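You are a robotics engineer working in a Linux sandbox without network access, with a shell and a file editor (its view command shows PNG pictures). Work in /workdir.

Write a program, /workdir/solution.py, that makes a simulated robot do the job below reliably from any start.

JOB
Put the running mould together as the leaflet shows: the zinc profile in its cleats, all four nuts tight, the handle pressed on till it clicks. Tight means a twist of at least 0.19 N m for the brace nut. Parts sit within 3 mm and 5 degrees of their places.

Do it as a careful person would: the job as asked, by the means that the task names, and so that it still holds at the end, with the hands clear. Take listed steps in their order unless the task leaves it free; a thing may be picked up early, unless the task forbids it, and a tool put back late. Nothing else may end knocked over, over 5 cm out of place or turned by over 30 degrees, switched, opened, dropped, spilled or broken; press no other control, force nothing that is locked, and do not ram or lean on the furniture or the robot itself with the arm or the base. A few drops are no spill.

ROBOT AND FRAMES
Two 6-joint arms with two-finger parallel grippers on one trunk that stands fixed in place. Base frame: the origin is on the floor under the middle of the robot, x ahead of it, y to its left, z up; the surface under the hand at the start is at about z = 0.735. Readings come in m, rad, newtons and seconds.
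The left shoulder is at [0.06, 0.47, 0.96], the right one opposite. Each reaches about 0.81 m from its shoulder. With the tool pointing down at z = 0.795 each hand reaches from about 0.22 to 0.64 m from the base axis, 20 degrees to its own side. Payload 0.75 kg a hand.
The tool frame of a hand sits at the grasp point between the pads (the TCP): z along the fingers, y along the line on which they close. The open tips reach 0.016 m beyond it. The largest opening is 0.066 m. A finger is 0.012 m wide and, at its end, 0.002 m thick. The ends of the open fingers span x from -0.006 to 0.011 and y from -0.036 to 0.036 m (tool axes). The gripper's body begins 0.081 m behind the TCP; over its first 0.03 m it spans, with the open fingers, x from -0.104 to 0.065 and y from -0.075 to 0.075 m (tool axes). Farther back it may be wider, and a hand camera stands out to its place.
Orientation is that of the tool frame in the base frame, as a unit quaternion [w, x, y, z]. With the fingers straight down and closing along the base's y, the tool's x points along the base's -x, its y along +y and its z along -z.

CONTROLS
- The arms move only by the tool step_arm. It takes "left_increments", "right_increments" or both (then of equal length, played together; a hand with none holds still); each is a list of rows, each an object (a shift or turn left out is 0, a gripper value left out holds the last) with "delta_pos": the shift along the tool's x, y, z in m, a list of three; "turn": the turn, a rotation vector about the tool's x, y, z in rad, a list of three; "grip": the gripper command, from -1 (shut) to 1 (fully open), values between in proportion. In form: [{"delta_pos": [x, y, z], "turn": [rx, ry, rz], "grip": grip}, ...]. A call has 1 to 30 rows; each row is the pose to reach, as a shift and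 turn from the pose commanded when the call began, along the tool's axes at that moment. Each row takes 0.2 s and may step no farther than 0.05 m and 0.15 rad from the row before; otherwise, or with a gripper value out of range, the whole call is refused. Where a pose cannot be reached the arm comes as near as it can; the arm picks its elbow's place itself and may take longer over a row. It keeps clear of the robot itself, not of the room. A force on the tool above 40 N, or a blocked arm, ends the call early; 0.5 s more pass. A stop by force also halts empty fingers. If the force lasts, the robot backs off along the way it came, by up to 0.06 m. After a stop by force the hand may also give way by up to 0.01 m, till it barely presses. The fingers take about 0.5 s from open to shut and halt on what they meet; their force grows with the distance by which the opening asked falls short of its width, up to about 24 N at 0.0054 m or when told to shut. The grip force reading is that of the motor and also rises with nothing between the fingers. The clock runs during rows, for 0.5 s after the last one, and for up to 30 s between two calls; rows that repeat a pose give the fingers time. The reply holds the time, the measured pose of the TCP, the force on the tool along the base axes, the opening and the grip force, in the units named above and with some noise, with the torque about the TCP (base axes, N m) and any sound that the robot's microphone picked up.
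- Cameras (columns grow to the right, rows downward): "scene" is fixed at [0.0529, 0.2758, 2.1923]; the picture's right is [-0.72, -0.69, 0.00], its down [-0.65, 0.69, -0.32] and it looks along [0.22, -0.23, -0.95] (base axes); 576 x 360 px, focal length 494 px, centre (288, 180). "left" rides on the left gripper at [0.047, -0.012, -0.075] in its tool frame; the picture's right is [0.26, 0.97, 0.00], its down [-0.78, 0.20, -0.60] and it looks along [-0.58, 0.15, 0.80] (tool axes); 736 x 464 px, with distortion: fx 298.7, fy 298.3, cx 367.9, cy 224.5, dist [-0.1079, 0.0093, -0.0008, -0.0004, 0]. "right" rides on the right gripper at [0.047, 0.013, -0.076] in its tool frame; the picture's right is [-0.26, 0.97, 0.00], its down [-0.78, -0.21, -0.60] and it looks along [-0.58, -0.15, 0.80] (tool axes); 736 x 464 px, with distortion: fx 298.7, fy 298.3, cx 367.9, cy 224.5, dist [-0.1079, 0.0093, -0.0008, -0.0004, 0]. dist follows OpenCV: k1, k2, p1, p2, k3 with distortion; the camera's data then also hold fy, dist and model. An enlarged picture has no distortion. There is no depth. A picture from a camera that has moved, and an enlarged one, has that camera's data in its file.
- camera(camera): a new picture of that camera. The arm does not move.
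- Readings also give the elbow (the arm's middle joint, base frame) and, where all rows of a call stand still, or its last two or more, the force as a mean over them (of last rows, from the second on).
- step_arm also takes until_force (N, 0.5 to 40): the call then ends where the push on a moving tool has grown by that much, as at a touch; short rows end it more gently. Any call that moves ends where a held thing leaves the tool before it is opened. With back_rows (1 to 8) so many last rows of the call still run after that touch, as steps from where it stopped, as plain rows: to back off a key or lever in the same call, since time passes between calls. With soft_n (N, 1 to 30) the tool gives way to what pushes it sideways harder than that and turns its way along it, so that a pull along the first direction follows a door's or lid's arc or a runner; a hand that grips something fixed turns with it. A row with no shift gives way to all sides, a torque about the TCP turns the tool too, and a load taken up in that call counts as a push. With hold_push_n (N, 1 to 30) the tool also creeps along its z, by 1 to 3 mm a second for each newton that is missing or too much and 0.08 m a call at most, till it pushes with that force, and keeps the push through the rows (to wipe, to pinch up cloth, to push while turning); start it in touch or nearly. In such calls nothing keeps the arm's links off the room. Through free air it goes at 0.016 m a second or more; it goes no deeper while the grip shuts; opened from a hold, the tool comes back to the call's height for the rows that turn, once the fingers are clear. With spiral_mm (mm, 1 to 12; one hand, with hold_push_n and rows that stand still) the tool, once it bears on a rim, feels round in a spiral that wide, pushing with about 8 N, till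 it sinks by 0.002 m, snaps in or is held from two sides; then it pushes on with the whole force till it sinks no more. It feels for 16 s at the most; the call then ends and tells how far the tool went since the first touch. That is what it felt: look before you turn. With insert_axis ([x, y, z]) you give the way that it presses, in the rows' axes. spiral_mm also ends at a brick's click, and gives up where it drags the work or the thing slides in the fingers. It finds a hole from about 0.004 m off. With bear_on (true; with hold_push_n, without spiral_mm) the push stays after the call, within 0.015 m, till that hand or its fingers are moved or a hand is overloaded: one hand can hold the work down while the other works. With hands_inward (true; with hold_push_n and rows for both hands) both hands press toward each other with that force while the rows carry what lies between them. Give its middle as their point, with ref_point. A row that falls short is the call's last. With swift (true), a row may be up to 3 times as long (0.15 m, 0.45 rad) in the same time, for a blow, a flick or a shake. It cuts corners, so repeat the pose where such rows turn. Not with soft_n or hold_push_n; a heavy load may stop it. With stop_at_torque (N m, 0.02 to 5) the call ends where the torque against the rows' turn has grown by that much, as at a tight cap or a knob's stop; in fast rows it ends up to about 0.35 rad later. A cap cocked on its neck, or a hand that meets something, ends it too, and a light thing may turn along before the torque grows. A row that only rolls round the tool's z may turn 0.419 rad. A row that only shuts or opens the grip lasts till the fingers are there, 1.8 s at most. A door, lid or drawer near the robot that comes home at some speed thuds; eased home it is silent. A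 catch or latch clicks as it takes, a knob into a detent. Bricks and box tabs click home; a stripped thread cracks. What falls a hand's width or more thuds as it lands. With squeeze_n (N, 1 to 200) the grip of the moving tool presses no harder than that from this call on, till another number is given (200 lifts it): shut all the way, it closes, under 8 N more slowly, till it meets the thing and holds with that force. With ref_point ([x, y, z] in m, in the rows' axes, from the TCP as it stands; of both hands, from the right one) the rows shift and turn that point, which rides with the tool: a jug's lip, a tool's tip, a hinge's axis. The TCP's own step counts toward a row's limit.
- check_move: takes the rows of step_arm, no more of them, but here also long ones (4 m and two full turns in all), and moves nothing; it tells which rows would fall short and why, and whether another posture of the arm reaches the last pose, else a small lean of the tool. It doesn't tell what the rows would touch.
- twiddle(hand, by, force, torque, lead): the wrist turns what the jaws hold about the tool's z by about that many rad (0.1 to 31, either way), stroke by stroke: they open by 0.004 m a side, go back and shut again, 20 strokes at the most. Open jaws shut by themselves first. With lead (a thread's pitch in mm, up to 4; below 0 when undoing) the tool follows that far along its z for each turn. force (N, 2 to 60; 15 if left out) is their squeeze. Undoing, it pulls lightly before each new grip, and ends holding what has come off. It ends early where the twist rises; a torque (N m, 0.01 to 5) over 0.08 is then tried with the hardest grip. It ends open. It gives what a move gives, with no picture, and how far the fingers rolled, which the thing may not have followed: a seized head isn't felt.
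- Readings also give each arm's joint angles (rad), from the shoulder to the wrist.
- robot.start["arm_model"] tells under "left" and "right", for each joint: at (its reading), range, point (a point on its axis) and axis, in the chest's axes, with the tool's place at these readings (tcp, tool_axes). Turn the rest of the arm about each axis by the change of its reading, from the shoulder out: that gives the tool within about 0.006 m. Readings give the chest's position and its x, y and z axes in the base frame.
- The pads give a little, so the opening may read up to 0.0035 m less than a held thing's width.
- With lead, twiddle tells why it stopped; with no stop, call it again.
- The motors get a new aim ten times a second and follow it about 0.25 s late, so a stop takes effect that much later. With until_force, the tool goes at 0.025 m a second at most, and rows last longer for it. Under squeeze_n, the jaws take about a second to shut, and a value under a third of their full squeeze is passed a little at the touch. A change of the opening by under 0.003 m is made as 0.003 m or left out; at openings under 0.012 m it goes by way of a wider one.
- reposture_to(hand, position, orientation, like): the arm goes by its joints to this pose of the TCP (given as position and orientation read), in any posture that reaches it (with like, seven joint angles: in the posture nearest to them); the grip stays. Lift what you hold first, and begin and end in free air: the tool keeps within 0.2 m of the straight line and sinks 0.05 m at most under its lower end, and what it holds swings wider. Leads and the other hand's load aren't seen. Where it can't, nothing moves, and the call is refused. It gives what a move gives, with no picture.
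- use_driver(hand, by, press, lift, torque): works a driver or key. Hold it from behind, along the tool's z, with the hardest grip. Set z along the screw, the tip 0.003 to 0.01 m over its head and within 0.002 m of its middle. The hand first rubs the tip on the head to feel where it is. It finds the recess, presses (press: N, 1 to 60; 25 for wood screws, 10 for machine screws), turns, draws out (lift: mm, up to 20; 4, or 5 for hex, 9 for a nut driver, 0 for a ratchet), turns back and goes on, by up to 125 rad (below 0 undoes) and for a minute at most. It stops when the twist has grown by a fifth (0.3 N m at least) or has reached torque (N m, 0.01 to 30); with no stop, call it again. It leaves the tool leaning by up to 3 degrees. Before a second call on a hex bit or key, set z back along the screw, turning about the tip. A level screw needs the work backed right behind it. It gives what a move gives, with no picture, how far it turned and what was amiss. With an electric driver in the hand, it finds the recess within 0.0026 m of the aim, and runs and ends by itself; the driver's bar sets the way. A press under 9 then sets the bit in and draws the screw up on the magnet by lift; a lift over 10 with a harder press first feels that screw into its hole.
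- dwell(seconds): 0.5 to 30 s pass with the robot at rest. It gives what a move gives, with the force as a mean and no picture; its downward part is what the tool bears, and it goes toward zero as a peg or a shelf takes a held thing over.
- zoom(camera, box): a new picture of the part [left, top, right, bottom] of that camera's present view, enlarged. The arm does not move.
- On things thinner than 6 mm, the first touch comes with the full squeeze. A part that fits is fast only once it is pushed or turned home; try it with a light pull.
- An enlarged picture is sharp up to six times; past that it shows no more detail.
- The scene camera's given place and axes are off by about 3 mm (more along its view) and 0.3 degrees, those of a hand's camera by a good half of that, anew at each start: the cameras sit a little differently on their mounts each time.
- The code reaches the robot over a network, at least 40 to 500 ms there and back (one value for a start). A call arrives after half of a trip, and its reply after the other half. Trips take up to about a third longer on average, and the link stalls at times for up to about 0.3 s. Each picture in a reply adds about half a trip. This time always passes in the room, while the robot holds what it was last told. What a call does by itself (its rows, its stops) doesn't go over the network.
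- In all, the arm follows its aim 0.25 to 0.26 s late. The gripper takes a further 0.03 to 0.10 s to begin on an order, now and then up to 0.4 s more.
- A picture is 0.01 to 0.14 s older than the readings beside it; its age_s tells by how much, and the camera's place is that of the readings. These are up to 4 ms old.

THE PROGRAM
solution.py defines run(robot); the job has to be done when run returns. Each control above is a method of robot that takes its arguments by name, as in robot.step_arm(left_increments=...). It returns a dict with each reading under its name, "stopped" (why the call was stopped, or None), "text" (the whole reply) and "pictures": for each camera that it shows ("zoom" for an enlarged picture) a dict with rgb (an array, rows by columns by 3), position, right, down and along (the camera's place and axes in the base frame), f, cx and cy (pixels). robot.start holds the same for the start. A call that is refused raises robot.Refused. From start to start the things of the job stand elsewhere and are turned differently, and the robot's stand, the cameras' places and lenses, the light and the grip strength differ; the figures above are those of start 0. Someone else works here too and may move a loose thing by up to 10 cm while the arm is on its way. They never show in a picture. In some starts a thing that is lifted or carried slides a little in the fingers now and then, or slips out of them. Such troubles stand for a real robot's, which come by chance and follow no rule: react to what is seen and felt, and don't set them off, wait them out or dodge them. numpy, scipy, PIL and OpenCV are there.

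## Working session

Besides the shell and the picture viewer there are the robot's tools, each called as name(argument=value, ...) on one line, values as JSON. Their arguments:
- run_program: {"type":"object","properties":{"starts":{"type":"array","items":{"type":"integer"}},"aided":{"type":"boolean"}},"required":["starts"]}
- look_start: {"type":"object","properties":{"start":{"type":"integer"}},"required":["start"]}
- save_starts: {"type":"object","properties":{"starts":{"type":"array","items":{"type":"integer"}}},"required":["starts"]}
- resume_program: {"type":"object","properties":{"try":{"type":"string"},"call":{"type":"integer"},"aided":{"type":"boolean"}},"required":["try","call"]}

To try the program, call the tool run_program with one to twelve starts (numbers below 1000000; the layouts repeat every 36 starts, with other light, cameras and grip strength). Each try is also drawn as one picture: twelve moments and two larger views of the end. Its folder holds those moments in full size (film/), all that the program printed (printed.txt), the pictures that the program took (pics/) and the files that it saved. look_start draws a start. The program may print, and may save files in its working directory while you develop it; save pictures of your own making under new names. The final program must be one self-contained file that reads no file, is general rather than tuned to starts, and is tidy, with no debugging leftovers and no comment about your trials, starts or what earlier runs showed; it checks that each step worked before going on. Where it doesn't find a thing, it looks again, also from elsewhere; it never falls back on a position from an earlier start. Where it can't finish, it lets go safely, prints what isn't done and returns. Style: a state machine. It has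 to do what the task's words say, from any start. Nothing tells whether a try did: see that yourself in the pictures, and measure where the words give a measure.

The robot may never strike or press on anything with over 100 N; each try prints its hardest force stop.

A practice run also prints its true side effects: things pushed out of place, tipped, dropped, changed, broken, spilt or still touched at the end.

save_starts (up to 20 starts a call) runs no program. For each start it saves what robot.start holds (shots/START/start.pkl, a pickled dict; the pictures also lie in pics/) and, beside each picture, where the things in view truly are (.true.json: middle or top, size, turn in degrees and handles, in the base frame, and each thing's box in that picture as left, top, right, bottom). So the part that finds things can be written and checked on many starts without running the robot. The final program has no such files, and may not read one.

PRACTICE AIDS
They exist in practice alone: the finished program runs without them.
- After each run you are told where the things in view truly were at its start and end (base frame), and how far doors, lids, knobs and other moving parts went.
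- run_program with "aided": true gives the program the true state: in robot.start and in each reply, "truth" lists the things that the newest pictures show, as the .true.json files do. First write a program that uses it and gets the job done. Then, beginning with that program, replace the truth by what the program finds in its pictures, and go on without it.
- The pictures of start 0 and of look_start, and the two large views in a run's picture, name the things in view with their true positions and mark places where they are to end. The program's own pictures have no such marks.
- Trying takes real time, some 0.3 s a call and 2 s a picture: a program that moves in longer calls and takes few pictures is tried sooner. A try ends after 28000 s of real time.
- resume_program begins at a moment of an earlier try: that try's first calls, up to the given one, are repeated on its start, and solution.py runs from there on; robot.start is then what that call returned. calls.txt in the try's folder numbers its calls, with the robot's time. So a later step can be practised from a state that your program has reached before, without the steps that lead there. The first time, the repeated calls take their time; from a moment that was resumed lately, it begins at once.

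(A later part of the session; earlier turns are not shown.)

```bash
cd /workdir && sed -n 201,400p src/g_eyes.py; cat src/j_job.py
```

```text
    def survey(self, turn=0):
        """Pictures of the whole table from both hands. They also teach the scene the arms' errors."""
        pictures = []
        for arm in self.rig.arms:
            self.space.travel(self.rig.other(arm), HOME, OPEN)
            count = len(pictures)
            for (x, y), distance, slant, bearing, lean in SURVEY:
                point = carry(self.board.world, np.array([x, -arm.sign * y, 0]) * MM)
                q = self.viewpoint(arm, point, distance, slant * DEG, -arm.sign * (bearing + turn) * DEG,
                                   -arm.sign * lean * DEG, 22 * DEG)
                if self.take_to(arm, q, OPEN):
                    picture = self.rig.photograph(arm)
                    pictures += [picture.pin(self.board)] if self.lock_on(picture) else []
            if len(pictures) < count + len(SURVEY) // 2:
                self.board.known = False
                raise Failed('the %s hand\'s pictures do not agree with each other' % arm.side)
        return pictures

    def look_around(self, point, distance, angles):
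        return [self.look(arm)[0].pin(self.board) for arm in self.views(point, distance, angles)]

    def colour_votes(self, pictures, points, without=()):
        """How clearly the pictures show each small part's colour at these points, and how many show them at all."""
        votes, views = np.zeros((3, len(points))), np.zeros(len(points))
        plain = np.log(np.add(COLOURS['board'], 12))
        for picture in pictures:
            eye, bodies = picture.pose[:3, 3], self.scene.bodies(picture, without)
            uv, to = picture.project(points), points - eye
            k = np.flatnonzero(picture.inside(uv) & (angle_between(to, picture.pose[:3, 2]) < 1.1) & (norm(to) < 0.7))
            depth, expected = cast(bodies, eye, unit(to[k]))
            k = k[(depth > norm(to[k])) & (tints(expected - plain).max(0) < 0.9)]
            grid = combinations(np.arange(10, picture.size[0], 30), np.arange(10, picture.size[1], 30)).T
            bare = norm(cast(bodies, eye, picture.rays(grid))[1] - plain) < 0.01
            if len(k) and bare.sum() > 5:
                board = np.median(picture.sample(grid[None, bare], 1)[0], 0)
                votes[:, k] += tints(np.log(picture.sample(uv[None, k], 1)[0] / board))
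                views[k] += 1
        return dict(zip(('nut', 'pillar', 'handle'), votes / (views + 0.6))), views

    def candidates(self, pictures):
        """Spots where small parts may lie, the likeliest first, and the points of the table that no picture shows."""
        xs, ys = np.arange(-0.2, 0.27, 0.004), np.arange(-0.54, 0.54, 0.004)
        points = carry(self.board.world, combinations(xs, ys, [0]).T)
        points[:, 2] = self.relief()(points) + 10 * MM
        votes, views = self.colour_votes(pictures, points)
        spots = []
        for kind, vote in votes.items():
            vote = cv2.GaussianBlur(vote.reshape(len(xs), len(ys)), (0, 0), 1.3).ravel()
            for _ in range(12):
                peak, distance = vote.max(), norm(points[:, :2] - points[vote.argmax(), :2])
                if peak < 0.15:
                    break
                blob = (distance < (0.045 if kind == 'pillar' else 0.018)) & (vote > 0.75 * peak)
                spot = np.average(points[blob], 0, vote[blob])
                spots.append((peak, kind, spot))
                vote[(distance < 0.02) | blob | (norm(points - spot) < 0.02)] = 0
        return [(kind, spot) for _, kind, spot in sorted(spots, key=lambda entry: -entry[0])], points[views == 0]

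    def agreement(self, part, pictures, T):
        """Fits a part to the pictures from pose T. Gives the share of its edges found, and the pose."""
        for spread in (sigmas((2, 2, 1), 5), sigmas(1, 3)) if part.round else (sigmas(5, 6), sigmas(2, 3)):
            part.move_to(self.board, T, spread)
            shares = [self.scene.fit(picture, part, 0.3) for picture in pictures]
            T = part.world
        return np.mean([s for s in shares if s is not None] or [0]), T

    def guesses(self, part, pictures, spot, postures, reach, step):
        """The likeliest poses of a part that rests within reach of the spot, one for each tilt and bearing."""
        places = spot * (1, 1, 0) + combinations(*[np.arange(-reach, reach + MM, step)] * 2, [0]).T
        under, ranked = self.relief([part]), []
        points = skin(part.solids, 8) - part.middle
        for tilt, bearing in postures:
            turn = spin(Z, bearing * DEG) @ spin(Y, tilt * DEG)
            heights = (under(places[:, None] + carry(turn, points)) - carry(turn, points)[:, 2]).max(1)
            poses = shift(places + np.outer(heights, Z)) @ turn @ shift(-part.middle)
            body, scores = (part.solids, poses[len(poses) // 2]), np.zeros(len(poses))
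            for picture in pictures:
                outline = Outline(picture, [body], self.scene.bodies(picture, [part]) if part.round else [FLOOR], 70)
                if len(outline) > 11:
                    scores += outline.scores(poses, 0.7 * step * picture.focal[0] / norm(spot - picture.pose[:3, 3]))
            ranked.append((scores.max(), poses[scores.argmax()]))
        return [T for _, T in sorted(ranked, key=lambda entry: -entry[0])]

    def lay_down(self, part, T):
        """Takes a part to rest in pose T, and to stand flat on the board or the table if it nearly does."""
        if part.kind in ('pillar', 'brace') and T[2, 2] < -0.2:
            T = T @ shift(part.middle) @ spin(X, np.pi) @ shift(-part.middle)
        flat = self.settled(part, T)
        if angle_between(T[:3, 2], Z) < (7 if part.round else 2) * DEG and abs(T[2, 3] - flat[2, 3]) < 3 * MM:
            part.move_to(self.board, flat, sigmas((1, 1, 0.2), (0.2, 0.2, 1)))
        else:
            part.move_to(self.board, T, sigmas(1, 2))

    def recognise(self, part, pictures, spot):
        """Finds how a round part lies near the spot: in its usual posture, in any other, or end for end."""
        usual = [(81, a) for a in range(0, 360, 15)] if part.kind == 'handle' else [(0, 0)]
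        every = [(tilt, a) for tilt in range(0, 91 if part.kind == 'pillar' else 181, 15)
                 for a in np.linspace(0, 360, int(23 * np.sin(tilt * DEG)) + 1, endpoint=False)]
        best, reach = (0, None), 0.021 if part.kind == 'pillar' else 0.015

        def candidates():
            yield from self.guesses(part, pictures, spot, usual, reach, 3 * MM)[:5]
            yield from self.guesses(part, pictures, spot, every, reach, 3 * MM)[:20]
            for flip, along in itertools.product((np.pi, 0), (-5, 0, 5)):
                yield best[1] @ shift(part.middle + along * MM * Z) @ spin(X, flip) @ shift(-part.middle)

        for T in candidates():
            best = max(self.agreement(part, pictures, T), best, key=lambda entry: entry[0])
            if best[0] > 0.83:
                break
        self.lay_down(part, best[1])
        part.known = best[0] > SURE

    def find_fallen(self, part, pictures):
        """Finds a long part around where it was last: straight below, toppled or leaning, turned, or rolled."""
        hint, spot, best = levelled(part.world), np.r_[part.centre[:2], BOARD_TOP], (0, 0, None)
        tilts = (0, 12, -12, 24, -24, 40, -40) if part.kind == 'brace' else (0, *range(-105, 106, 15))
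        for picture in pictures:
            picture.explain([self.scene.outline(picture, [other], 3000).place(other.world)[0]
                             for other in self.scene.parts if other.known])

        def candidates():
            yield from (shift(-drop * Z) @ hint for drop in np.arange(0, hint[2, 3] - BOARD_TOP + 0.012, 0.012))
            for turns in (range(-42, 43, 7), range(49, 140 if part.kind == 'brace' else 315, 7)):
                postures = itertools.product(set(tilts), heading(hint) / DEG + np.array(turns))
                yield from self.guesses(part, pictures, spot, postures, 0.112, 8 * MM)[:10]
                for roll in (-60, -30, 30, 60) if part.kind == 'brace' else ():
                    yield best[2] @ shift(part.middle) @ spin(X, roll * DEG) @ shift(-part.middle)

        for T in candidates():
            share, T = self.agreement(part, pictures, T)
            outlines = [self.scene.outline(picture, [part]) for picture in pictures]
            novelty = np.mean([outline.scores(T[None], 2)[0] for outline in outlines if len(outline) > 11] or [0])
            best = max((share + novelty, novelty, T), best, key=lambda entry: entry[0])
            if best[0] > (1.55 if part.kind == 'brace' else 1.3):
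                break
        self.lay_down(part, best[2])
        if best[0] < 1.05 or best[1] < 0.3:
            part.local = inv(self.board.world) @ hint
            part.lose()

    def has_colour(self, part, pictures):
        points = part.centre + 6 * MM * np.array([X, -X, Y, -Y, Z, -Z])
        return self.colour_votes(pictures, points, [part])[0][part.kind].mean() > 0.15

    def slide_to_fit(self, part, pictures, T, reach, turn):
        """Finds a large part that stands as in pose T, but up to reach away and turned by up to turn."""
        step, centre = max(0.005, part.radius / 25), carry(T, part.middle)
        x, y, yaw = combinations(*[np.arange(-reach, reach + MM, step)] * 2, np.arange(-turn, turn + MM, 5 * DEG))
        poses = shift(centre + np.c_[x, y, 0 * x]) @ spin(Z, yaw) @ shift(-centre) @ T
        best, hint = (0.6, None), part.world
        part.move_to(self.board, T, FLAT)
        outlines = [self.scene.outline(picture, [part] + part.riders, 400) for picture in pictures]
        outlines = sorted((outline for outline in outlines if len(outline) > 25), key=len, reverse=True)[:3]
        for outline in outlines:
            outline.keep(np.ones(len(outline)), 110)
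            picture = outline.picture
            scores = outline.scores(poses, max(2, step * picture.focal[0] / norm(centre - picture.pose[:3, 3])))
            for _ in range(4):
                k = scores.argmax()
                part.move_to(self.board, poses[k], sigmas((4, 4, 0.1), (0.05, 0.05, 2.5)))
                shares = [self.scene.fit(other.picture, part) for other in [outline] + outlines][1:]
                share = np.mean([s for s in shares if s is not None] or [0])
                best = max(best, (share, part.world), key=lambda entry: entry[0])
                scores[(np.hypot(x - x[k], y - y[k]) < 3 * step) & (np.abs(yaw - yaw[k]) < 12 * DEG)] = -1
            if best[0] > 0.8:
                break
        part.move_to(self.board, hint if best[1] is None else best[1], sigmas((2, 2, 0.1), (0.05, 0.05, 1)))
        part.known = best[1] is not None

    def missing(self):
        return [part for part in self.scene.parts if not part.known and part.kind != 'leaflet']

    def search(self, pictures):
        """Finds the missing parts that the pictures show. Gives the points of the table that they do not show."""
        for part in self.missing():
            if part.kind == 'slipper':
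                for turn in (30 * DEG, 90 * DEG):
                    if not part.known:
                        self.slide_to_fit(part, pictures, self.rested(part, levelled(part.world)), 0.12, turn)
            elif not part.round:
                self.find_fallen(part, pictures)
        spots, unseen = self.candidates(pictures)
        for kind, spot in spots:
            parts = [part for part in self.missing() if part.kind == kind]
            if parts and self.colour_votes(pictures, spot[None])[0][kind][0] > 0.1:
                wide, enlarged = [], []
                for arm in self.views(spot, 0.22, ((30, 35), (50, -25))):
                    wide.append(self.look(arm)[0].pin(self.board))
                    enlarged.append(self.rig.enlarge(arm, spot, 0.045).pin(self.board))
                self.recognise(parts[0], enlarged, spot)
                if parts[0].known and not self.has_colour(parts[0], wide):
                    parts[0].lose()
        return unseen


# ---------------------------------------------------------------- the job

def kit_scene():
    scene = Scene()
    for name, kind, shape, count in (
            ('board', 'board', board_shape(), 1), ('leaflet', 'leaflet', leaflet_shape(), 1),
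            ('slipper', 'slipper', slipper_shape(), 1), ('stock', 'stock', stock_shape(), 1),
            ('zinc', 'zinc', zinc_shape(), 1), ('long brace', 'brace', brace_shape(93.5), 1),
            ('short brace', 'brace', brace_shape(70.7), 1), ('pillar', 'pillar', pillar_shape(), 2),
            ('nut', 'nut', nut_shape(), 4), ('handle', 'handle', handle_shape(), 1)):
        for _ in range(count):
            scene.add(name, kind, shape)
    return scene


class Job:
    """The state machine. Each state is a method that gives the next one; a failure leads to 'recover'."""

    SETBACKS = 18
    STROKES = 22

    def __init__(self, robot):
        self.scene = kit_scene()
        self.rig = Rig(robot, self.scene)
        self.space = Space(self.rig, self.scene)
        self.eyes = Eyes(self.rig, self.scene, self.space)
        self.planner = Planner(self.rig, self.scene, self.space, self.eyes)
        self.hands = Hands(self.rig, self.scene, self.space, self.eyes)
        self.steps, self.done = leaflet_steps(), []
        self.plan = self.fitting = None
        self.setbacks, self.failures, self.searches = 0, 0, 0
        self.eyes.lay_out_kit()

    def run(self):
        state = self.choose
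        while state:
            try:
                state = state()
            except (Failed, self.rig.robot.Refused) as trouble:
                print('Setback in %s: %s' % (state.__name__, trouble))
                self.setbacks += 1
                self.failures += 1
                if self.setbacks < self.SETBACKS:
                    state = self.recover
                else:
                    state = self.give_up if self.setbacks < self.SETBACKS + 3 else self.report

    # ------------------------------------------------------------ finding the parts

    def survey(self):
        eyes, leaflet = self.eyes, self.scene.named('leaflet')
        if self.setbacks:
            self.space.park()
        for arm in self.rig.arms:
            arm.forget()
        eyes.find_board()
        pictures = eyes.survey()
        eyes.slide_to_fit(leaflet, pictures, eyes.board.world @ shift((0.26, 0, -9 * MM)), 0.12, 15 * DEG)
        for part in self.planner.loose():
            if not part.held and not any((self.scene.fit(picture, part) or 0) >= SEEN for picture in pictures):
                part.lose()
        unseen = eyes.search(pictures)
        for _ in range(6):
            if eyes.missing() and len(unseen):
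                crowded = np.argmax([np.sum(norm(unseen - point) < 0.04) for point in unseen[::10]])
                point = unseen[::10][crowded]
                unseen = unseen[norm(unseen - point) > 0.08]
                eyes.search(eyes.look_around(point, 0.25, ((10, 40), (35, -30))))
        return self.choose

    def search(self):
        """Looks for what is missing: first around where it was last, then everywhere, from new sides each time."""
        eyes = self.eyes
        self.searches += 1
        for part in eyes.missing():
            if not part.known and part.local[2, 3] > 0:
                point = np.r_[part.centre[:2], BOARD_TOP]
                eyes.search(eyes.look_around(point, 0.33, ((15, 25), (35, -35), (35, 70))))
        if eyes.missing():
            eyes.search(eyes.survey(40 * (-1) ** self.searches * self.searches ** 0.5))
        return self.choose

    # ------------------------------------------------------------ moving the parts

    def choose(self):
        planner, fitting = self.planner, self.fitting
        if not planner.board.known:
            return self.survey
        if not self.steps:
            return self.inspect
        if fitting and not fitting.part.step and planner.slipper.known:
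            return self.check
        missing, step = self.eyes.missing(), self.steps[0]
        needed = not planner.slipper.known or not (fitting or any(part.name == step.part for part in planner.loose()))
        if missing and self.searches < (3 if needed else 1):
            return self.search
        if needed:
            print('Not found: the %s' % (step.part if planner.slipper.known else 'slipper'))
            return self.give_up
        if self.failures >= 3:
            planner.barred.append((step, planner.slipper.place))
            self.failures = 0
        held = next((arm.load for arm in self.rig.arms if arm.load), None)
        self.plan = planner.onward(held, self.steps) if held else planner.next_move(self.steps, bool(fitting))
        if not self.plan:
            print('There is no way to get on with %s' % step.name)
            return self.give_up
        if self.plan is FASTEN:
            return self.tighten if step.part == 'nut' else self.press
        if held:
            return self.fit if self.plan.purpose == 'fit' else self.set_down
        return {'slide': self.slide, 'raise': self.stand_up}.get(self.plan.purpose, self.pick)

    def pick(self):
        plan = self.plan
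        self.space.park(but=plan.arm)
        self.hands.pick(plan)
        self.plan = (self.planner.fitting(plan.part, self.steps[0]) if plan.purpose == 'fit' else
                     self.planner.carriage(plan.part, plan.goal[None], 0.025, 'ferry'))
        if not self.plan:
            raise Failed('the %s sits badly in the fingers' % plan.part.name)
        return self.fit if plan.purpose == 'fit' else self.set_down

    def stand_up(self):
        self.space.park(but=self.plan.arm)
        self.hands.stand_up(self.plan)
        return self.choose

    def set_down(self):
        self.space.park(but=self.plan.arm)
        if self.plan.purpose == 'back':
            fitting = Fitting(self.hands, self.plan, ZINC_BACK)
            fitting.approach()
            fitting.insert()
            fitting.release()
            fitting.rest()
        else:
            self.hands.set_down(self.plan)
        return self.choose

    def slide(self):
        self.space.park(but=self.plan.arm)
        self.hands.slide(self.plan)
        return self.choose

    def fit(self):
        self.space.park(but=self.plan.arm)
        fitting = Fitting(self.hands, self.plan, self.steps[0])
        fitting.approach()
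        self.fitting = fitting
        fitting.insert()
        fitting.release()
        return self.check

    # ------------------------------------------------------------ making sure, and making fast

    def check(self):
        """Makes sure that the part has come to rest on its seat."""
        fitting, step = self.fitting, self.steps[0]
        height = fitting.rest()
        if height is None:
            self.fitting = None
            raise Failed('the %s is not on its seat' % step.part)
        fitting.part.step = step
        return self.choose if step.part in ('nut', 'handle') or height > 2 * MM else self.tick

    def tighten(self):
        nut = self.fitting.part
        arm, T, hold = self.planner.upright(nut.centre + 0.0115 * Z, 0.04, [], steadied=True)
        self.space.park(but=arm)
        tightening = Tightening(self.fitting, arm)
        tightening.start(T, hold)
        if not any(tightening.stroke() for _ in range(self.STROKES)):
            raise Failed('the nut does not run down')
        self.hands.let_go(arm, 0.035)
        tightening.observe()
        if hold:
            self.hands.let_go(hold.arm)
        if self.fitting.turned < tightening.LEAST_RUN:
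            raise Failed('the nut binds above the brace')
        return self.tick

    def press(self):
        fitting, part = self.fitting, self.fitting.part
        point = np.array(PRESS_POINTS[part.kind]) * MM
        arm, T, _ = self.planner.upright(carry(part.world, point) + TIPS[2] * Z, 0, self.space.obstacles([part]))

        def touching():
            return pose(T[:3, :3], carry(part.world, point) - T[:3, :3] @ TIPS)

        self.space.park(but=arm)
        self.hands.hover(arm, touching(), 0.035, 0)
        fitting.arm, fitting.spotter = arm, self.eyes.watch_from_side(arm, fitting.mouth, [arm.joints_for(T)])
        fitting.shake_mould(2)
        self.hands.check_mould([fitting.spotter, arm])
        self.hands.press(arm, touching, (15, 22, 30) if part.kind == 'handle' else (8,))
        arm.grip(OPEN)
        height = fitting.rest()
        if height is None or height > 2 * MM or (part.kind == 'handle' and not fitting.clicked):
            raise Failed('the %s is not pressed home' % part.name)
        return self.tick

    def tick(self):
        print('Done: %s' % self.steps[0].name)
        self.done.append(self.fitting)
        self.steps, self.fitting = self.steps[1:], None
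        self.failures = self.searches = 0
        return self.choose

    def inspect(self):
        """A last look at the whole mould from several sides."""
        slipper = self.planner.slipper
        slipper.loosen(2 * FLAT)
        for fitting in self.done:
            fitting.part.loosen(sigmas(0.7, 0.5))
        point = carry(slipper.world, np.array([0, -60, 60]) * MM)
        looks = [self.eyes.look(arm) for arm in self.eyes.views(point, 0.25, ((50, 15), (35, -40), (35, 60)))]
        for fitting in (fitting for fitting in self.done if fitting.part.kind in ('zinc', 'nut', 'handle')):
            seen = any((shares.get(fitting.part) or 0) > SURE for _, shares in looks)
            if (not seen and fitting.rest() is None) or norm(fitting.misses()).max() > 3 * MM:
                print('Not confirmed in the last look: %s' % fitting.step.name)
        self.space.park()
        return self.report

    # ------------------------------------------------------------ when something has gone wrong

    def free_hands(self):
        """Lets go of all that is not being carried, and lifts the hands that are down among the parts."""
        for arm in self.rig.arms:
            if not arm.load and arm.width < OPEN - 13 * MM:
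                arm.grip(arm.width + 13 * MM)
            if arm.tool[2, 3] < BOARD_TOP + 0.16:
                arm.rise(0.05)

    def recover(self):
        fitting = self.fitting
        if fitting and fitting.part.held and fitting.height() < fitting.step.lead - fitting.step.bite:
            fitting.release()
        self.free_hands()
        self.searches = 0
        if fitting:
            fitting.part.step = None
            self.fitting = None if fitting.part.held else fitting
        return self.choose

    def give_up(self):
        """Sets down what is still in the hands, and takes them out of the way."""
        self.free_hands()
        for arm in self.rig.arms:
            if arm.load:
                self.plan = self.planner.put_away(arm.load, self.steps)
                if self.plan:
                    self.set_down()
        self.space.park()
        return self.report

    def report(self):
        for step in self.steps:
            print('Not done: %s' % step.name)
        if not self.steps:
            print('The running mould is together.')


def run(robot):
    Job(robot).run()
```

```bash
cd /workdir && sed -n 1,270p src/h_plans.py
```

```text
# ---------------------------------------------------------------- the leaflet

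class Step:
    """A step of the leaflet, in mm: the part's keys go down onto anchors, which lie on other parts.

    The part first meets its seat 'lead' above it, is safely in 'bite' lower, and is let go 'stop' above it.
    It comes down 'bias' to the side, along the seat's x, where a wall is to guide it in.
    """

    def __init__(self, name, part, keys, anchors, lead, bite=4, stop=0, bias=0):
        self.name, self.part, self.keys = name, part, np.array(keys) * MM
        self.bases, self.anchors = [base for base, *_ in anchors], np.array([point for _, *point in anchors]) * MM
        self.lead, self.bite, self.stop, self.bias = np.array([lead, bite, stop, bias]) * MM
        self.turns = np.arange(0, 360, 15 if len(keys) == 1 else 180 if 'brace' in part else 360) * DEG

    def seats(self, scene, mould=None):
        """The poses that the part may end in, as things stand or for one or many other poses of the mould."""
        frames = [scene.named(base).world if mould is None else mould for base in self.bases]
        anchors = np.array([carry(frame, point) for frame, point in zip(frames, self.anchors)])
        turn = bearing_of(anchors[-1] - anchors[0]) - bearing_of(self.keys[-1] - self.keys[0])
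        turns = spin(Z, np.add.outer(turn, self.turns))
        return shift(anchors.mean(0))[..., None, :, :] @ turns @ shift(-self.keys.mean(0))


ZINC_KEYS = [(0, 60, 0), (0, -60, 0)]
ZINC_BACK = Step('the zinc profile in its stand', 'zinc', ZINC_KEYS,
                 [('board', 4.4, -235.7, 0), ('board', 4.4, -355.7, 0)], 18, stop=4)


def leaflet_steps():
    studs = {'far': ('slipper', 100, 0), 'near': ('slipper', -100, 0),
             'middle': ('stock', 0, -100), 'end': ('stock', 0, -158)}
    middle = [(0, 0, 0)]
    steps = [Step('the stock in the slipper\'s groove', 'stock', [(0, 26, 13), (0, -26, 13)],
                  [('slipper', 0, 26, 13), ('slipper', 0, -26, 13)], 10),
             Step('the zinc profile in its cleats', 'zinc', ZINC_KEYS,
                  [('stock', -10.6, -40, 4), ('stock', -10.6, -160, 4)], 80, bite=7, stop=18, bias=-1.2)]
    steps += [Step('a pillar on the %s stud' % name, 'pillar', middle, [studs[name] + (23.6,)], 82)
              for name in ('far', 'near')]
    steps += [Step('the %s on its studs' % name, name, [(half, 0, 0), (-half, 0, 0)],
                   [studs[end] + (84.3,) for end in ends], 21.3)
              for name, half, ends in (('long brace', 93.5, ('near', 'end')), ('short brace', 70.7, ('far', 'middle')))]
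    steps += [Step('a tight nut on the %s stud' % name, 'nut', middle, [place + (94.3,)], 11.3, bite=3, stop=6.3)
              for name, place in studs.items()]
    return steps + [Step('the handle pressed on its peg', 'handle', middle, [('stock', 0, 5.5, 85.2)], 10.8, 3, stop=3.5)]


# ---------------------------------------------------------------- grasps and plans

# For each kind of part: its width between the pads, and the points that they may close on, the best first.
HOLDS = {'slipper': (50, [(55, 0, 12), (-55, 0, 12), (70, 0, 12), (-70, 0, 12)]),
         'stock': (18, [(0, -64, 70), (0, -76, 72), (0, -88, 74)]),
         'zinc': (2, [(0, -17, 73), (0, 17, 73), (0, -25, 73), (0, 25, 73)]),
         'brace': (22.4, [(x, 0, 7) for x in (0, 15, -15, 35, -35, 55, -55)]),
         'pillar': (22, [(0, 0, 46), (0, 0, 15), (0, 0, 30.5)]),
         'nut': (25.5, [(0, 0, 10.5)]),
         'handle': (30.7, [(0, 0, 30)])}
DRAG_HOLDS = {'stock': (18, [(0, 26, 72)]), 'slipper': (50, [(-113, 0, 13)])}
HINGES = {'stock': (6, [(0, -100, 97), (0, -158, 97)]), 'zinc': (26, [(0, 52, 92)])}  # for standing them up again
STEADY_HOLDS = [('stock', (18, [(0, 28, 66)])), ('stock', (25.7, [(-3.85, -166.5, 55)])),
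                ('slipper', DRAG_HOLDS['slipper'])]
TWISTING_HAND = lathe([(0, 120), (400, 120)], 'black', sides=16, backdrop=True)
PRESS_POINTS = {'stock': (0, -20, 84), 'zinc': (0, 20, 79), 'brace': (0, 0, 10), 'pillar': (7, 0, 61),
                'handle': (0, 0, 41)}
RIGHTS_ITSELF = {'nut': 20 * DEG, 'pillar': 6 * DEG, 'handle': 9 * DEG}
LYING = {'nut': 90 * DEG, 'pillar': 90 * DEG, 'handle': 81 * DEG}
# Where the pads may take a part: well in, near the tips, at a corner for low parts, and at their very end for flat ones.
PADS = np.array([(2.5, 0, 9), (2.5, 0, 12.5), (6, 0, 13), (2.5, 0, 18.5)]) * MM
LEEWAY = 8 * MM
MOULD = np.array([(x, y, z) for z in (0, 111) for x, y in
                  ((-125, -25), (-125, 25), (-17, 42), (17, 42), (125, 25), (125, -25), (17, -182), (-17, -182))]) * MM
# The costs of passing a part from hand to hand, of twisting with no hand to steady the mould, and of the impossible.
RELAY, UNSTEADY, HOPELESS = 3.5, 15, 50
Plan = namedtuple('Plan', 'cost arm part grasp width goal index purpose')
FASTEN = Plan(0, None, None, None, 0, None, 0, 'fasten')


def span(part, hold=None):
    return (hold or HOLDS[part.kind])[0] * MM


def grasps(part, steepest=np.pi, hold=None):
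    """Poses of the tool in the part's frame that close level, and the cost of each."""
    points, up = np.array((hold or HOLDS[part.kind])[1]) * MM, part.world[2, :3]
    hinged = hold in HINGES.values()
    if not part.round:
        bearings = np.array([90, -90] if part.kind in ('stock', 'zinc') and not hinged else [0, 180]) * DEG
    elif abs(up[2]) > np.cos(10 * DEG):
        bearings = np.arange(0, 360, 15) * DEG
    else:
        bearings = bearing_of(up) + np.array([0, 180]) * DEG
    pitches = np.arange(-180, 180, 7.5) * DEG
    pads = range(4 if hinged else 3 if part.kind in ('nut', 'brace') and len(bearings) == 2 else 2)
    point, pad, bearing, pitch = combinations(range(len(points)), pads, bearings, pitches[np.abs(pitches) <= steepest])
    G = shift(points[point.astype(int)]) @ attitude(bearing, pitch) @ shift(-PADS[pad.astype(int)])
    downward = G[:, :3, 2] @ up < -0.2
    return G[downward], (0.1 * point + 0.15 * pad ** 3)[downward]


def righted(part, point, share=1.0):
    """The pose of a toppled part once it has swung this share of the way up, about its foot below the point."""
    foot, up = carry(part.world, point * (1, 1, 0)), part.world[:3, 2]
    return shift(foot) @ spin(unit(np.cross(up, Z)), share * angle_between(up, Z)) @ shift(-foot) @ part.world


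def distinct(G, cost, features, most):
    """The cheapest grasp for each set of features, the cheapest first."""
    order = np.argsort(cost)
    order = order[np.sort(np.unique(features[order].round(3), axis=0, return_index=True)[1])[:most]]
    return G[order], cost[order]


def envelope(places):
    """A body that holds the finished mould at all these places."""
    return [Solid(carry(np.array(places), MOULD).reshape(-1, 3) / MM, 'wood', True)], pose()


def cheapest(plans):
    return min(filter(None, plans), key=lambda plan: plan.cost, default=None)


class Planner:
    """Chooses where the mould stands, what is moved next, by which arm and in which grasp."""

    def __init__(self, rig, scene, space, eyes):
        self.rig, self.scene, self.space, self.eyes = rig, scene, space, eyes
        self.board, self.slipper, self.stock = (scene.named(name) for name in ('board', 'slipper', 'stock'))
        self.barred, self.holding = [], {}

    def loose(self):
        return [part for part in self.scene.parts if part.known and part.kind in HOLDS and not part.step]

    def battens(self):
        return self.board.solids[2:], self.board.world

    def on_board(self, points, overhang):
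        return np.all(np.abs(carry(inv(self.board.world), points)[..., :2]) < BOARD_HALF + overhang, (-1, -2))

    # ------------------------------------------------------------ one move

    @staticmethod
    def strain(arm, T, rise):
        """The cost of working at these poses of the tool and up to rise above them; infinite beyond reach."""
        low = arm.joints_for(T)
        high = arm.joints_for(shift(rise * Z) @ T, low)
        margin, slant = np.minimum(arm.margin(low), arm.margin(high)), angle_between(T[..., :3, 2], -Z)
        cost = 2 * np.maximum(0.2 - margin, 0) + 2.5 * np.maximum(1.25 - high[..., 2], 0) ** 2 + slant + slant ** 2
        return np.where(margin > (-0.03 if arm.load else 0.03), cost, np.inf)

    def ease(self, arm, points, tilts=(0, 15, 30, 42)):
        """The strain of reaching out to these points with each of the tilts."""
        T = shift(points) @ attitude(bearing_of(points - arm.shoulder), np.array(tilts)[:, None] * DEG)
        return self.strain(arm, T, 0.025)

    def squeeze(self, arm, T, width, obstacles):
        """The cost of the room that the hand has at these poses of the tool; infinite if there is too little."""
        room = self.space.room(arm, arm.joints_for(T), width, obstacles, far=0.012)
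        return np.where(room > (-1.5 if arm.load else 1.2) * MM, 120 * np.maximum(5 * MM - room, 0), np.inf)

    def picks(self, arm, part, obstacles, hold=None):
        """The grasps by which the arm holds the part or can pick it up, and their costs."""
        if part.held or arm.load:
            count = int(arm.load is part)
            return inv(part.local)[None][:count], np.zeros(count)
        G, cost = grasps(part, hold=hold)
        cost = cost + self.strain(arm, part.world @ G, 0.035) + part.fumbled * self.scene.random.uniform(size=len(G))
        some = np.argsort(cost)[:min(np.isfinite(cost).sum(), 400)]
        G, cost = G[some], cost[some]
        cost += self.squeeze(arm, part.world @ G, min(span(part, hold) + 2 * LEEWAY, OPEN), obstacles)
        return G[np.isfinite(cost)], cost[np.isfinite(cost)]

    def pickable(self, part, obstacles, slant=np.pi):
        """Whether a hand can pick the part up in a grasp that is within this slant of the part's own vertical."""
        arms = sorted(self.rig.arms, key=lambda arm: norm(part.centre - arm.shoulder))
        return any(np.any(-self.picks(arm, part, obstacles)[0][:, 2, 2] >= np.cos(slant)) for arm in arms)

    def inward(self, points):
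        """The level directions from these points to the nearer shoulder."""
        shoulders = np.where(points[..., 1:2] > 0, self.rig.left.shoulder, self.rig.right.shoulder)
        return unit((shoulders - points) * (1, 1, 0))

    def landing(self, arm, part, G, cost, goals, rise, purpose, obstacles):
        """The best of the goals for the part, together with the best of the grasps, or None."""
        T = goals @ G[:, None]
        cost = cost + self.strain(arm, T, rise)
        order = np.argsort(cost, axis=None)[:min(np.isfinite(cost).sum(), 1500)]
        best, width = None, arm.width if part.held and part.kind in HINGES else span(part)
        for first in range(0, len(order), 30):
            rows, columns = np.unravel_index(order[first:first + 30], cost.shape)
            if best and cost[rows[0], columns[0]] > best.cost - 0.05:
                break
            total = cost[rows, columns] + self.squeeze(arm, T[rows, columns], width + 10 * MM, obstacles)
            k = total.argmin()
            if total[k] < (best.cost if best else np.inf):
                best = Plan(total[k], arm, part, G[rows[k]], span(part), goals[columns[k]], columns[k], purpose)
        return best

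    def carriage(self, part, goals, rise, purpose, ghosts=()):
        """The best plan that takes the part to one of the goals in one go, or None. Ghosts are obstacles to come."""
        sliding, plans = purpose == 'slide', []
        along = [self.slipper] + self.slipper.riders if sliding else [part]
        for arm in self.rig.arms:
            G, cost = self.picks(arm, part, self.space.obstacles() + list(ghosts), DRAG_HOLDS[part.kind] if sliding else None)
            if len(G):
                plans.append(self.landing(arm, part, G, cost[:, None], goals, rise, purpose, self.space.obstacles(along)))
        return cheapest(plans)

    def fitting(self, part, step, mould=None, ghosts=()):
        """The best plan that takes the part straight to its seat."""
        goals = shift(step.stop * Z) @ step.seats(self.scene, mould)
        return self.carriage(part, goals, step.lead - step.stop + 0.01, 'fit', ghosts)

    def raising(self, part):
        """The best plan that takes a toppled part by its top and swings it upright, or None."""
        (width, points), plans = HINGES[part.kind], []
        for arm in self.rig.arms:
            G, cost = self.picks(arm, part, self.space.obstacles(), HINGES[part.kind])
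            for k in np.argsort(cost)[:20]:
                point = min(np.array(points) * MM, key=lambda point: norm(point - G[k, :3, 3]))
                way = carry(righted(part, point, np.linspace(0, 1, 6)), point) - carry(part.world, point)
                T = shift(way) @ part.world @ G[k]
                extra = self.strain(arm, T, 0.045) + self.squeeze(arm, T, width * MM, self.space.obstacles([part]))
                plans.append(Plan(cost[k] + extra[1:].max(), arm, part, G[k], width * MM, point, 0, 'raise'))
        return cheapest(plan for plan in plans if np.isfinite(plan.cost))

    def upright(self, point, width, obstacles, steadied=False):
        """The best arm and pose for a tool that points straight down at the point, and a hold for the other hand."""
        T = shift(point) @ attitude(np.arange(0, 360, 15) * DEG, 0)
        choices = []
        for arm in self.rig.arms:
            cost = self.strain(arm, T, 0.012)
            some = np.isfinite(cost)
            cost[some] += self.squeeze(arm, T[some], width, obstacles)
            cost += 0.02 * np.abs(np.nan_to_num(arm.joints_for(T)[:, 5]))
            q = arm.joints_for(T[cost.argmin()])
            hold = self.steadying(self.rig.other(arm), point, q) if steadied and some.any() else None
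            choices.append((cost.min() + (0.2 * hold.cost if hold else UNSTEADY), arm, T[cost.argmin()], hold))
        cost, *best = min(choices, key=lambda choice: choice[0])
        if np.isinf(cost):
            raise Failed('no hand reaches there from above')
        return best

    def steadying(self, arm, point, other_q):
        """The arm's best plan for holding the mould while the other hand twists above the point, or None."""
        obstacles, plans = self.space.obstacles() + [([TWISTING_HAND], shift(point))], []
        for name, hold in STEADY_HOLDS:
            part = self.scene.named(name)
            G, cost = self.picks(arm, part, obstacles, hold)
            if len(G):
                T = part.world @ G
                q = arm.joints_for(T)
                cost += 5 * (hand_room(T, span(part, hold), self.space.obstacles([part])) < 2 * MM)
                cost += 50 * np.maximum(arm.sign * (T[:, 1, 3] - point[1]), 0)
                for rise in (0, 0.06):
                    cost[self.space.apart(arm, np.array([self.space.raised(arm, one, rise) for one in q]), other_q) < 0.03] = np.inf
                if np.isfinite(cost).any():
                    plans.append(Plan(cost.min(), arm, part, G[cost.argmin()], span(part, hold), None, 0, 'hold'))
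        return cheapest(plans)

    # ------------------------------------------------------------ where the mould stands

    def steady_effort(self, arm, step, places):
        """The least strain of holding the mould at each of these places while the other hand tightens the step's nut."""
        if step not in self.holding:
            bodies = [(self.scene.named(other.part).solids, other.seats(self.scene, pose())[0]) for other in leaflet_steps()[:-1]]
            bodies += [self.slipper.solids, pose()], ([TWISTING_HAND], step.seats(self.scene, pose())[0])
            sets = [(grasps(self.scene.named(name), 76 * DEG, hold)[0], hold[0] * MM) for name, hold in STEADY_HOLDS]
            self.holding[step] = np.concatenate([G[hand_room(G, min(width + 2 * LEEWAY, OPEN), bodies) > 3.5 * MM]
```

```bash
cd /workdir && sed -n 271,530p src/h_plans.py
```

```text
                                                 for G, width in sets])
        T = places @ self.holding[step][:, None]
        return np.where(gaps(carry(T, CAMERA_CASE.corners), [TRUNK]) > 7 * MM, self.strain(arm, T, 0.05), np.inf).min(0)

    def effort(self, step, places):
        """The least strain of doing the step with the mould at each of these places."""
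        part, seats = self.scene.named(step.part), step.seats(self.scene, places)
        efforts = [np.full(len(places), HOPELESS if part.known or part.round else 0)]
        for arm in self.rig.arms:
            if part.round:
                cost = self.ease(arm, seats[:, 0, :3, 3] + (part.corners[:, 2].max() + step.stop) * Z, [0])[0]
                if part.kind == 'nut':
                    cost += np.minimum(0.2 * self.steady_effort(self.rig.other(arm), step, places), UNSTEADY)
                efforts.append(cost)
                continue
            G, cost = self.picks(arm, part, self.space.obstacles([other for other in self.loose() if other.round]))
            if part.kind == 'brace':
                relayed = grasps(part, 31 * DEG)[0]
                G, cost = np.concatenate([G, relayed]), np.r_[cost, np.full(len(relayed), RELAY)]
            if len(G):
                G, cost = distinct(G, cost, G[:, :3, :3].reshape(-1, 9), 40)
                efforts.append((cost + self.strain(arm, seats[:, :, None] @ G, step.lead + 0.01)).min((1, 2)))
        tried = [norm(places[:, :3, 3] - place) < 0.03 for other, place in self.barred if other is step]
        return np.min(efforts, 0) + 10 * sum(tried)

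    def stations(self, steps, immovable):
        """Where the mould is to stand for each of the steps, so that all are in easy reach with few moves.

        The bare slipper can be lifted to any place; once the stock is in, the mould is only slid along the board.
        """
        bare, here = not self.stock.step, carry(inv(self.board.world), self.slipper.place)
        x, y = combinations(np.r_[here[0], np.arange(-0.083, 0.04, 0.02) if bare else []],
                            np.r_[here[1], np.arange(-0.2, 0.225, 0.015)])
        places = pose((self.board if bare else self.slipper).world[:3, :3], carry(self.board.world, np.c_[x, y, 0 * x]))
        places[0] = self.slipper.world
        loose = [part for part in self.loose() if part is not self.slipper and not part.held]
        fixed = [self.battens()] + [part.body for part in loose if not part.round or part in immovable]

        def room(points):
            return gaps(carry(inv(places), points), [envelope([pose()])])

        free = room(np.concatenate([carry(T, skin(solids, 25)) for solids, T in fixed])) > (9 if bare else 4) * MM
        free &= self.on_board(carry(places, MOULD), 0.03 if bare else 0.06)
        free &= gaps(carry(places, MOULD), [TRUNK]) > (0.02 if bare else 0.01)
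        crowding = np.where(free, sum(0.5 * (room(part.centre[None]) < 0.025) for part in loose if part.round), np.inf)

        def moves(part, hold):
            G = grasps(part, 46 * DEG, hold)[0]
            G = G[G[:, 1, 2] < 0.2][::2]
            strains = np.concatenate([self.strain(arm, places @ G[:, None], 0.035) for arm in self.rig.arms])
            return crowding + 0.5 * np.min([np.add.outer(strain, strain) for strain in strains], 0)

        stretch = np.sum(~free[1:] & (x[:, None] == x[1:]) & (y[:, None] > y[1:]) & (y[1:] != y[0]), 1)
        possible = (x[:, None] == x) & (stretch[:, None] == stretch) & (np.abs(y[:, None] - y) > 0.012)
        slides = np.where(possible, 2 + moves(self.stock, DRAG_HOLDS['stock']), np.inf)
        np.fill_diagonal(slides, 0)
        slides = np.array([(row[:, None] + slides).min(0) for row in slides])
        value, choices = np.zeros(len(places)), []
        for step in reversed(steps):
            transit = slides
            if step.part == 'stock':
                transit = 0.5 + 2 * self.slipper.ferried + moves(self.slipper, (50, HOLDS['slipper'][1][:2]))
                np.fill_diagonal(transit, crowding)
            total = transit + value + self.effort(step, places)
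            value, choices = total.min(1), [total.argmin(1)] + choices
        return [places[k] for k in itertools.accumulate(choices, lambda k, choice: choice[k], initial=0)][1:]

    # ------------------------------------------------------------ setting parts down on the way

    def ferry(self, part, uses, keep_off):
        """A plan that stands the part on a free spot from which it can be fitted, or at least picked up again.

        The uses are the steps that it may serve for, each with the pose that the mould will then have.
        """
        ghosts = [envelope([mould for _, mould in uses])]
        bodies = [self.battens(), *keep_off] + self.space.obstacles([part, self.board])
        spots = combinations(np.arange(-0.16, 0.17, 0.02), np.arange(-0.43, 0.44, 0.02), [0]).T
        spots = carry(self.board.world, spots)
        spots = spots[gaps(spots[:, None] + 5 * MM * Z, bodies) > 0.035]
        if part.world[2, 2] > 0.98 and not part.held:
            spots = spots[norm(spots - part.place) > 0.04]
        reach = {arm: self.ease(arm, spots + 0.02 * Z) for arm in self.rig.arms}
        seats = np.array([step.seats(self.scene, mould)[0, :3, 3] + (step.lead + 0.02) * Z for step, mould in uses])
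        onward = np.min([(reach[arm][:, :, None] + self.ease(arm, seats)[:, None]).min(0) for arm in self.rig.arms], 0)
        onward = np.minimum(onward, 6).mean(1) + 2 * (1 - gaps(spots[:, None], ghosts + keep_off[1:], far=0.12) / 0.12)
        picks = {arm: self.picks(arm, part, self.space.obstacles()) for arm in self.rig.arms}
        start, fallback = (part.parent, part.local), None
        for _ in range(6):
            plan = cheapest(self.staging(arm, part, *picks[arm], spots, onward, reach[arm].min(0), bodies, uses[0])
                            for arm in self.rig.arms)
            if plan is None:
                break
            part.parent, part.local = None, self.eyes.settled(part, plan.goal)
            direct = any(self.fitting(part, step, mould, ghosts) for step, mould in uses)
            if not direct and not fallback and self.pickable(part, self.space.obstacles() + ghosts, 50 * DEG):
                fallback = plan
            part.parent, part.local = start
            if direct:
                return plan
            onward[norm((spots - carry(plan.goal, part.middle))[:, :2]) < 0.05] = np.inf
        return fallback

    def handover(self, part, poses, step, mould):
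        """The least strain of taking a long part from each of these poses to its seat; it depends on its heading."""
        G, cost = grasps(part, 46 * DEG)
        cost[hand_room(poses[0] @ G, span(part), [self.board.body]) < 1.7 * MM] = np.inf
        G, cost = distinct(G, cost, G[:, :3, :3].reshape(-1, 9), 40)
        seats = step.seats(self.scene, mould)[:, None] @ G
        return np.min([cost + self.strain(arm, poses[:, None] @ G, 0.035) + self.strain(arm, seats, step.lead).min(0)
                       for arm in self.rig.arms], (0, 2))

    def staging(self, arm, part, G, cost, spots, onward, reach, bodies, use):
        """The arm's best plan for setting the part down on one of the spots.

        A round part is to stand upright or, failing that, to lie with its top towards the robot.
        """
        some = np.argsort(onward + reach)[:np.isfinite(onward + reach).sum()]
        if not len(G) or not len(some):
            return None
        count = 10 if part.round else 60
        some = np.r_[some[:count], some[count::len(some) // 12 + 1]]
        G, cost = distinct(G, cost, np.c_[G[:, 2], np.abs(G[:, 2, 0])], 40)
        up, tilts = part.world[2, :3], [0]
        if part.round and up[2] < np.cos(10 * DEG):
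            tilts = np.r_[np.array([0, 0.5, 1]) * RIGHTS_ITSELF[part.kind], LYING[part.kind]]
        spot, turn, tilt = combinations(some, np.arange(0, 360, 20) * DEG, tilts)
        spot = spot.astype(int)
        goals = shift(spots[spot]) @ spin(Z, turn) @ spin(unit(np.cross(up, Z) + 1e-9 * X), tilt) @ shift(-part.middle)
        goals = self.eyes.rested(part, goals)
        points = carry(goals, skin(part.solids, 20))
        clear = (gaps(points, bodies) > 0.015) & self.on_board(points, 0 if part.round else 0.02)
        awkward = np.where(tilt < 1, 1.5 * tilt, RELAY + angle_between(goals[:, :3, 2], self.inward(spots[spot])))
        if not part.round and clear.any():
            awkward[clear] = np.minimum(self.handover(part, goals[clear], *use), 8)
        cost = cost[:, None] + (onward[spot] + awkward)[clear]
        return self.landing(arm, part, G, cost, goals[clear], 0.025, 'ferry', self.space.obstacles([part]))

    # ------------------------------------------------------------ what comes next

    def next_move(self, steps, seated):
        """The plan for getting on with the first of these steps, whose part may be on its seat already, or None."""
        for part in self.loose():
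            if part.kind == 'pillar' and part.world[:3, 2] @ self.inward(part.centre) < -0.2 and abs(part.world[2, 2]) < 0.2:
                part.local = part.local @ shift(2 * part.middle) @ spin(X, np.pi)  # either end may be its top
        part = self.scene.named(steps[0].part)
        if part.kind in HINGES and part.world[2, 2] < np.cos(25 * DEG):
            return self.unblock([part], self.raising, [(step, self.slipper.world) for step in steps])
        immovable = []
        for _ in range(5):
            if sum(step is steps[0] for step, _ in self.barred) > 4:
                break
            uses = list(zip(steps, self.stations(steps, immovable)))
            station, stuck = uses[0][1], len(immovable)
            moved = np.any(station != self.slipper.world)
            plan = self.make_room(uses, immovable) if moved or not self.stock.step else None
            if not plan and len(immovable) > stuck:
                continue
            plan = plan or (self.move_mould(uses) if moved else FASTEN if seated else self.advance(uses))
            if plan:
                return plan
            self.barred.append((steps[0], station[:3, 3]))
        return None

    def onward(self, part, steps):
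        """A plan for a part that is in the hand already: to its seat if it can go there, or else out of the hand."""
        barred = any(step is steps[0] and norm(place - self.slipper.place) < 0.01 for step, place in self.barred)
        plan = self.fitting(part, steps[0]) if part.name == steps[0].part and not (barred or part.askew) else None
        return plan or self.put_away(part, steps)

    def put_away(self, part, steps):
        if part.kind == 'zinc':
            plan = self.fitting(part, ZINC_BACK)
            return plan and plan._replace(purpose='back')
        if part is self.slipper:
            x, y = combinations(np.arange(-0.05, 0.02, 0.02), np.arange(-0.1, 0.16, 0.02))
            return self.lift_slipper(self.board.world @ shift(np.c_[x, y, 0 * x]))
        return self.shelve(part, [(step, self.slipper.world) for step in steps])

    def sweep(self, uses):
        return envelope([mould for _, mould in uses] + ([self.slipper.world] if self.stock.step else []))

    def shelve(self, part, uses, apart_from=()):
        """A plan that sets the part down where the mould will leave it alone."""
        own = [use for use in uses if use[0].part == part.name]
        if part.ferried >= 4 and not part.held:
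            return None
        due = own[0] is uses[0]
        sweep = self.sweep(uses[:1] if due and not part.round else uses)
        return self.ferry(part, own[:1] if due else own, [sweep, *apart_from])

    def make_room(self, uses, immovable):
        """A plan for a small part that lies in the mould's way, or that the mould would put out of reach."""
        for part in self.loose():
            if part.round and part not in immovable:
                ghost = envelope([mould for step, mould in uses if step.part == part.name])
                in_the_way = gaps(carry(part.world, part.corners)[None], [self.sweep(uses)])[0] < 8 * MM
                near = gaps(part.centre[None, None], [ghost], far=0.2)[0] < 0.15
                if in_the_way or (near and not self.pickable(part, self.space.obstacles() + [ghost])):
                    plan = self.shelve(part, uses)
                    if plan:
                        return plan
                    if in_the_way:
                        immovable.append(part)
        return None

    def unblock(self, parts, attempt, uses):
        """The plan that the attempt gives for one of the parts, or one that takes away a small part that hinders it."""
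        plan = cheapest(attempt(part) for part in parts)
        for part, other in itertools.product(parts, self.loose()):
            if not plan and other.round and other not in parts and norm(other.centre - part.centre) < part.radius + 0.19:
                other.known = False
                hinders = attempt(part)
                other.known = True
                plan = hinders and self.shelve(other, uses, [part.body])
        return plan

    def lift_slipper(self, goals):
        clear = gaps(carry(goals, skin(self.slipper.solids, 15)), self.space.obstacles([self.board, self.slipper])) > 6 * MM
        return self.carriage(self.slipper, goals[clear], 0.025, 'ferry')

    def move_mould(self, uses):
        """A plan that takes the mould to its next station or, if no hand can do that in one go, part of the way."""
        station, bare = uses[0][1], not self.stock.step
        way = station[:3, 3] - self.slipper.place

        def attempt(part, short=np.zeros(3)):
            if bare:
                return self.lift_slipper(shift([-short]) @ station)
            return self.carriage(part, shift([way - short]) @ part.world, 0.025, 'slide')

        part = self.slipper if bare else self.stock
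        plan = self.unblock([part], attempt, uses)
        for short in sorted(way * combinations((0, 0.3, 0.6) if bare else [0], (0, 0.25, 0.5, 0.7), [0]).T, key=norm)[1:]:
            if not plan and norm(way - short) > 0.04 and not (bare and self.slipper.ferried > 2):
                plan = attempt(part, short)
        return plan or (bare and self.drag_slipper(way @ part.world[:3, 0]))

    def drag_slipper(self, length):
        """A plan that drags the bare slipper lengthwise by its end, for where no hand can lift it."""
        slipper = self.slipper
        way = slipper.world @ shift(np.outer(np.linspace(0, length, 6), X))
        room = gaps(carry(way, skin(slipper.solids, 15)), self.space.obstacles([self.board, slipper]))
        return abs(length) > 0.015 and room[1:].min() > 4 * MM and self.carriage(slipper, way[-1:], 0.025, 'slide')

    def advance(self, uses):
        """A plan that fits the next part; or brings it nearer; or takes away what keeps the hand from it."""
        step = uses[0][0]
        parts = [part for part in self.loose() if part.name == step.part]

        def attempt(part):
            return self.fitting(part, step) or (part.kind not in ('stock', 'zinc') and self.shelve(part, uses))

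        return cheapest(self.fitting(part, step) for part in parts) or self.unblock(parts, attempt, uses)
```

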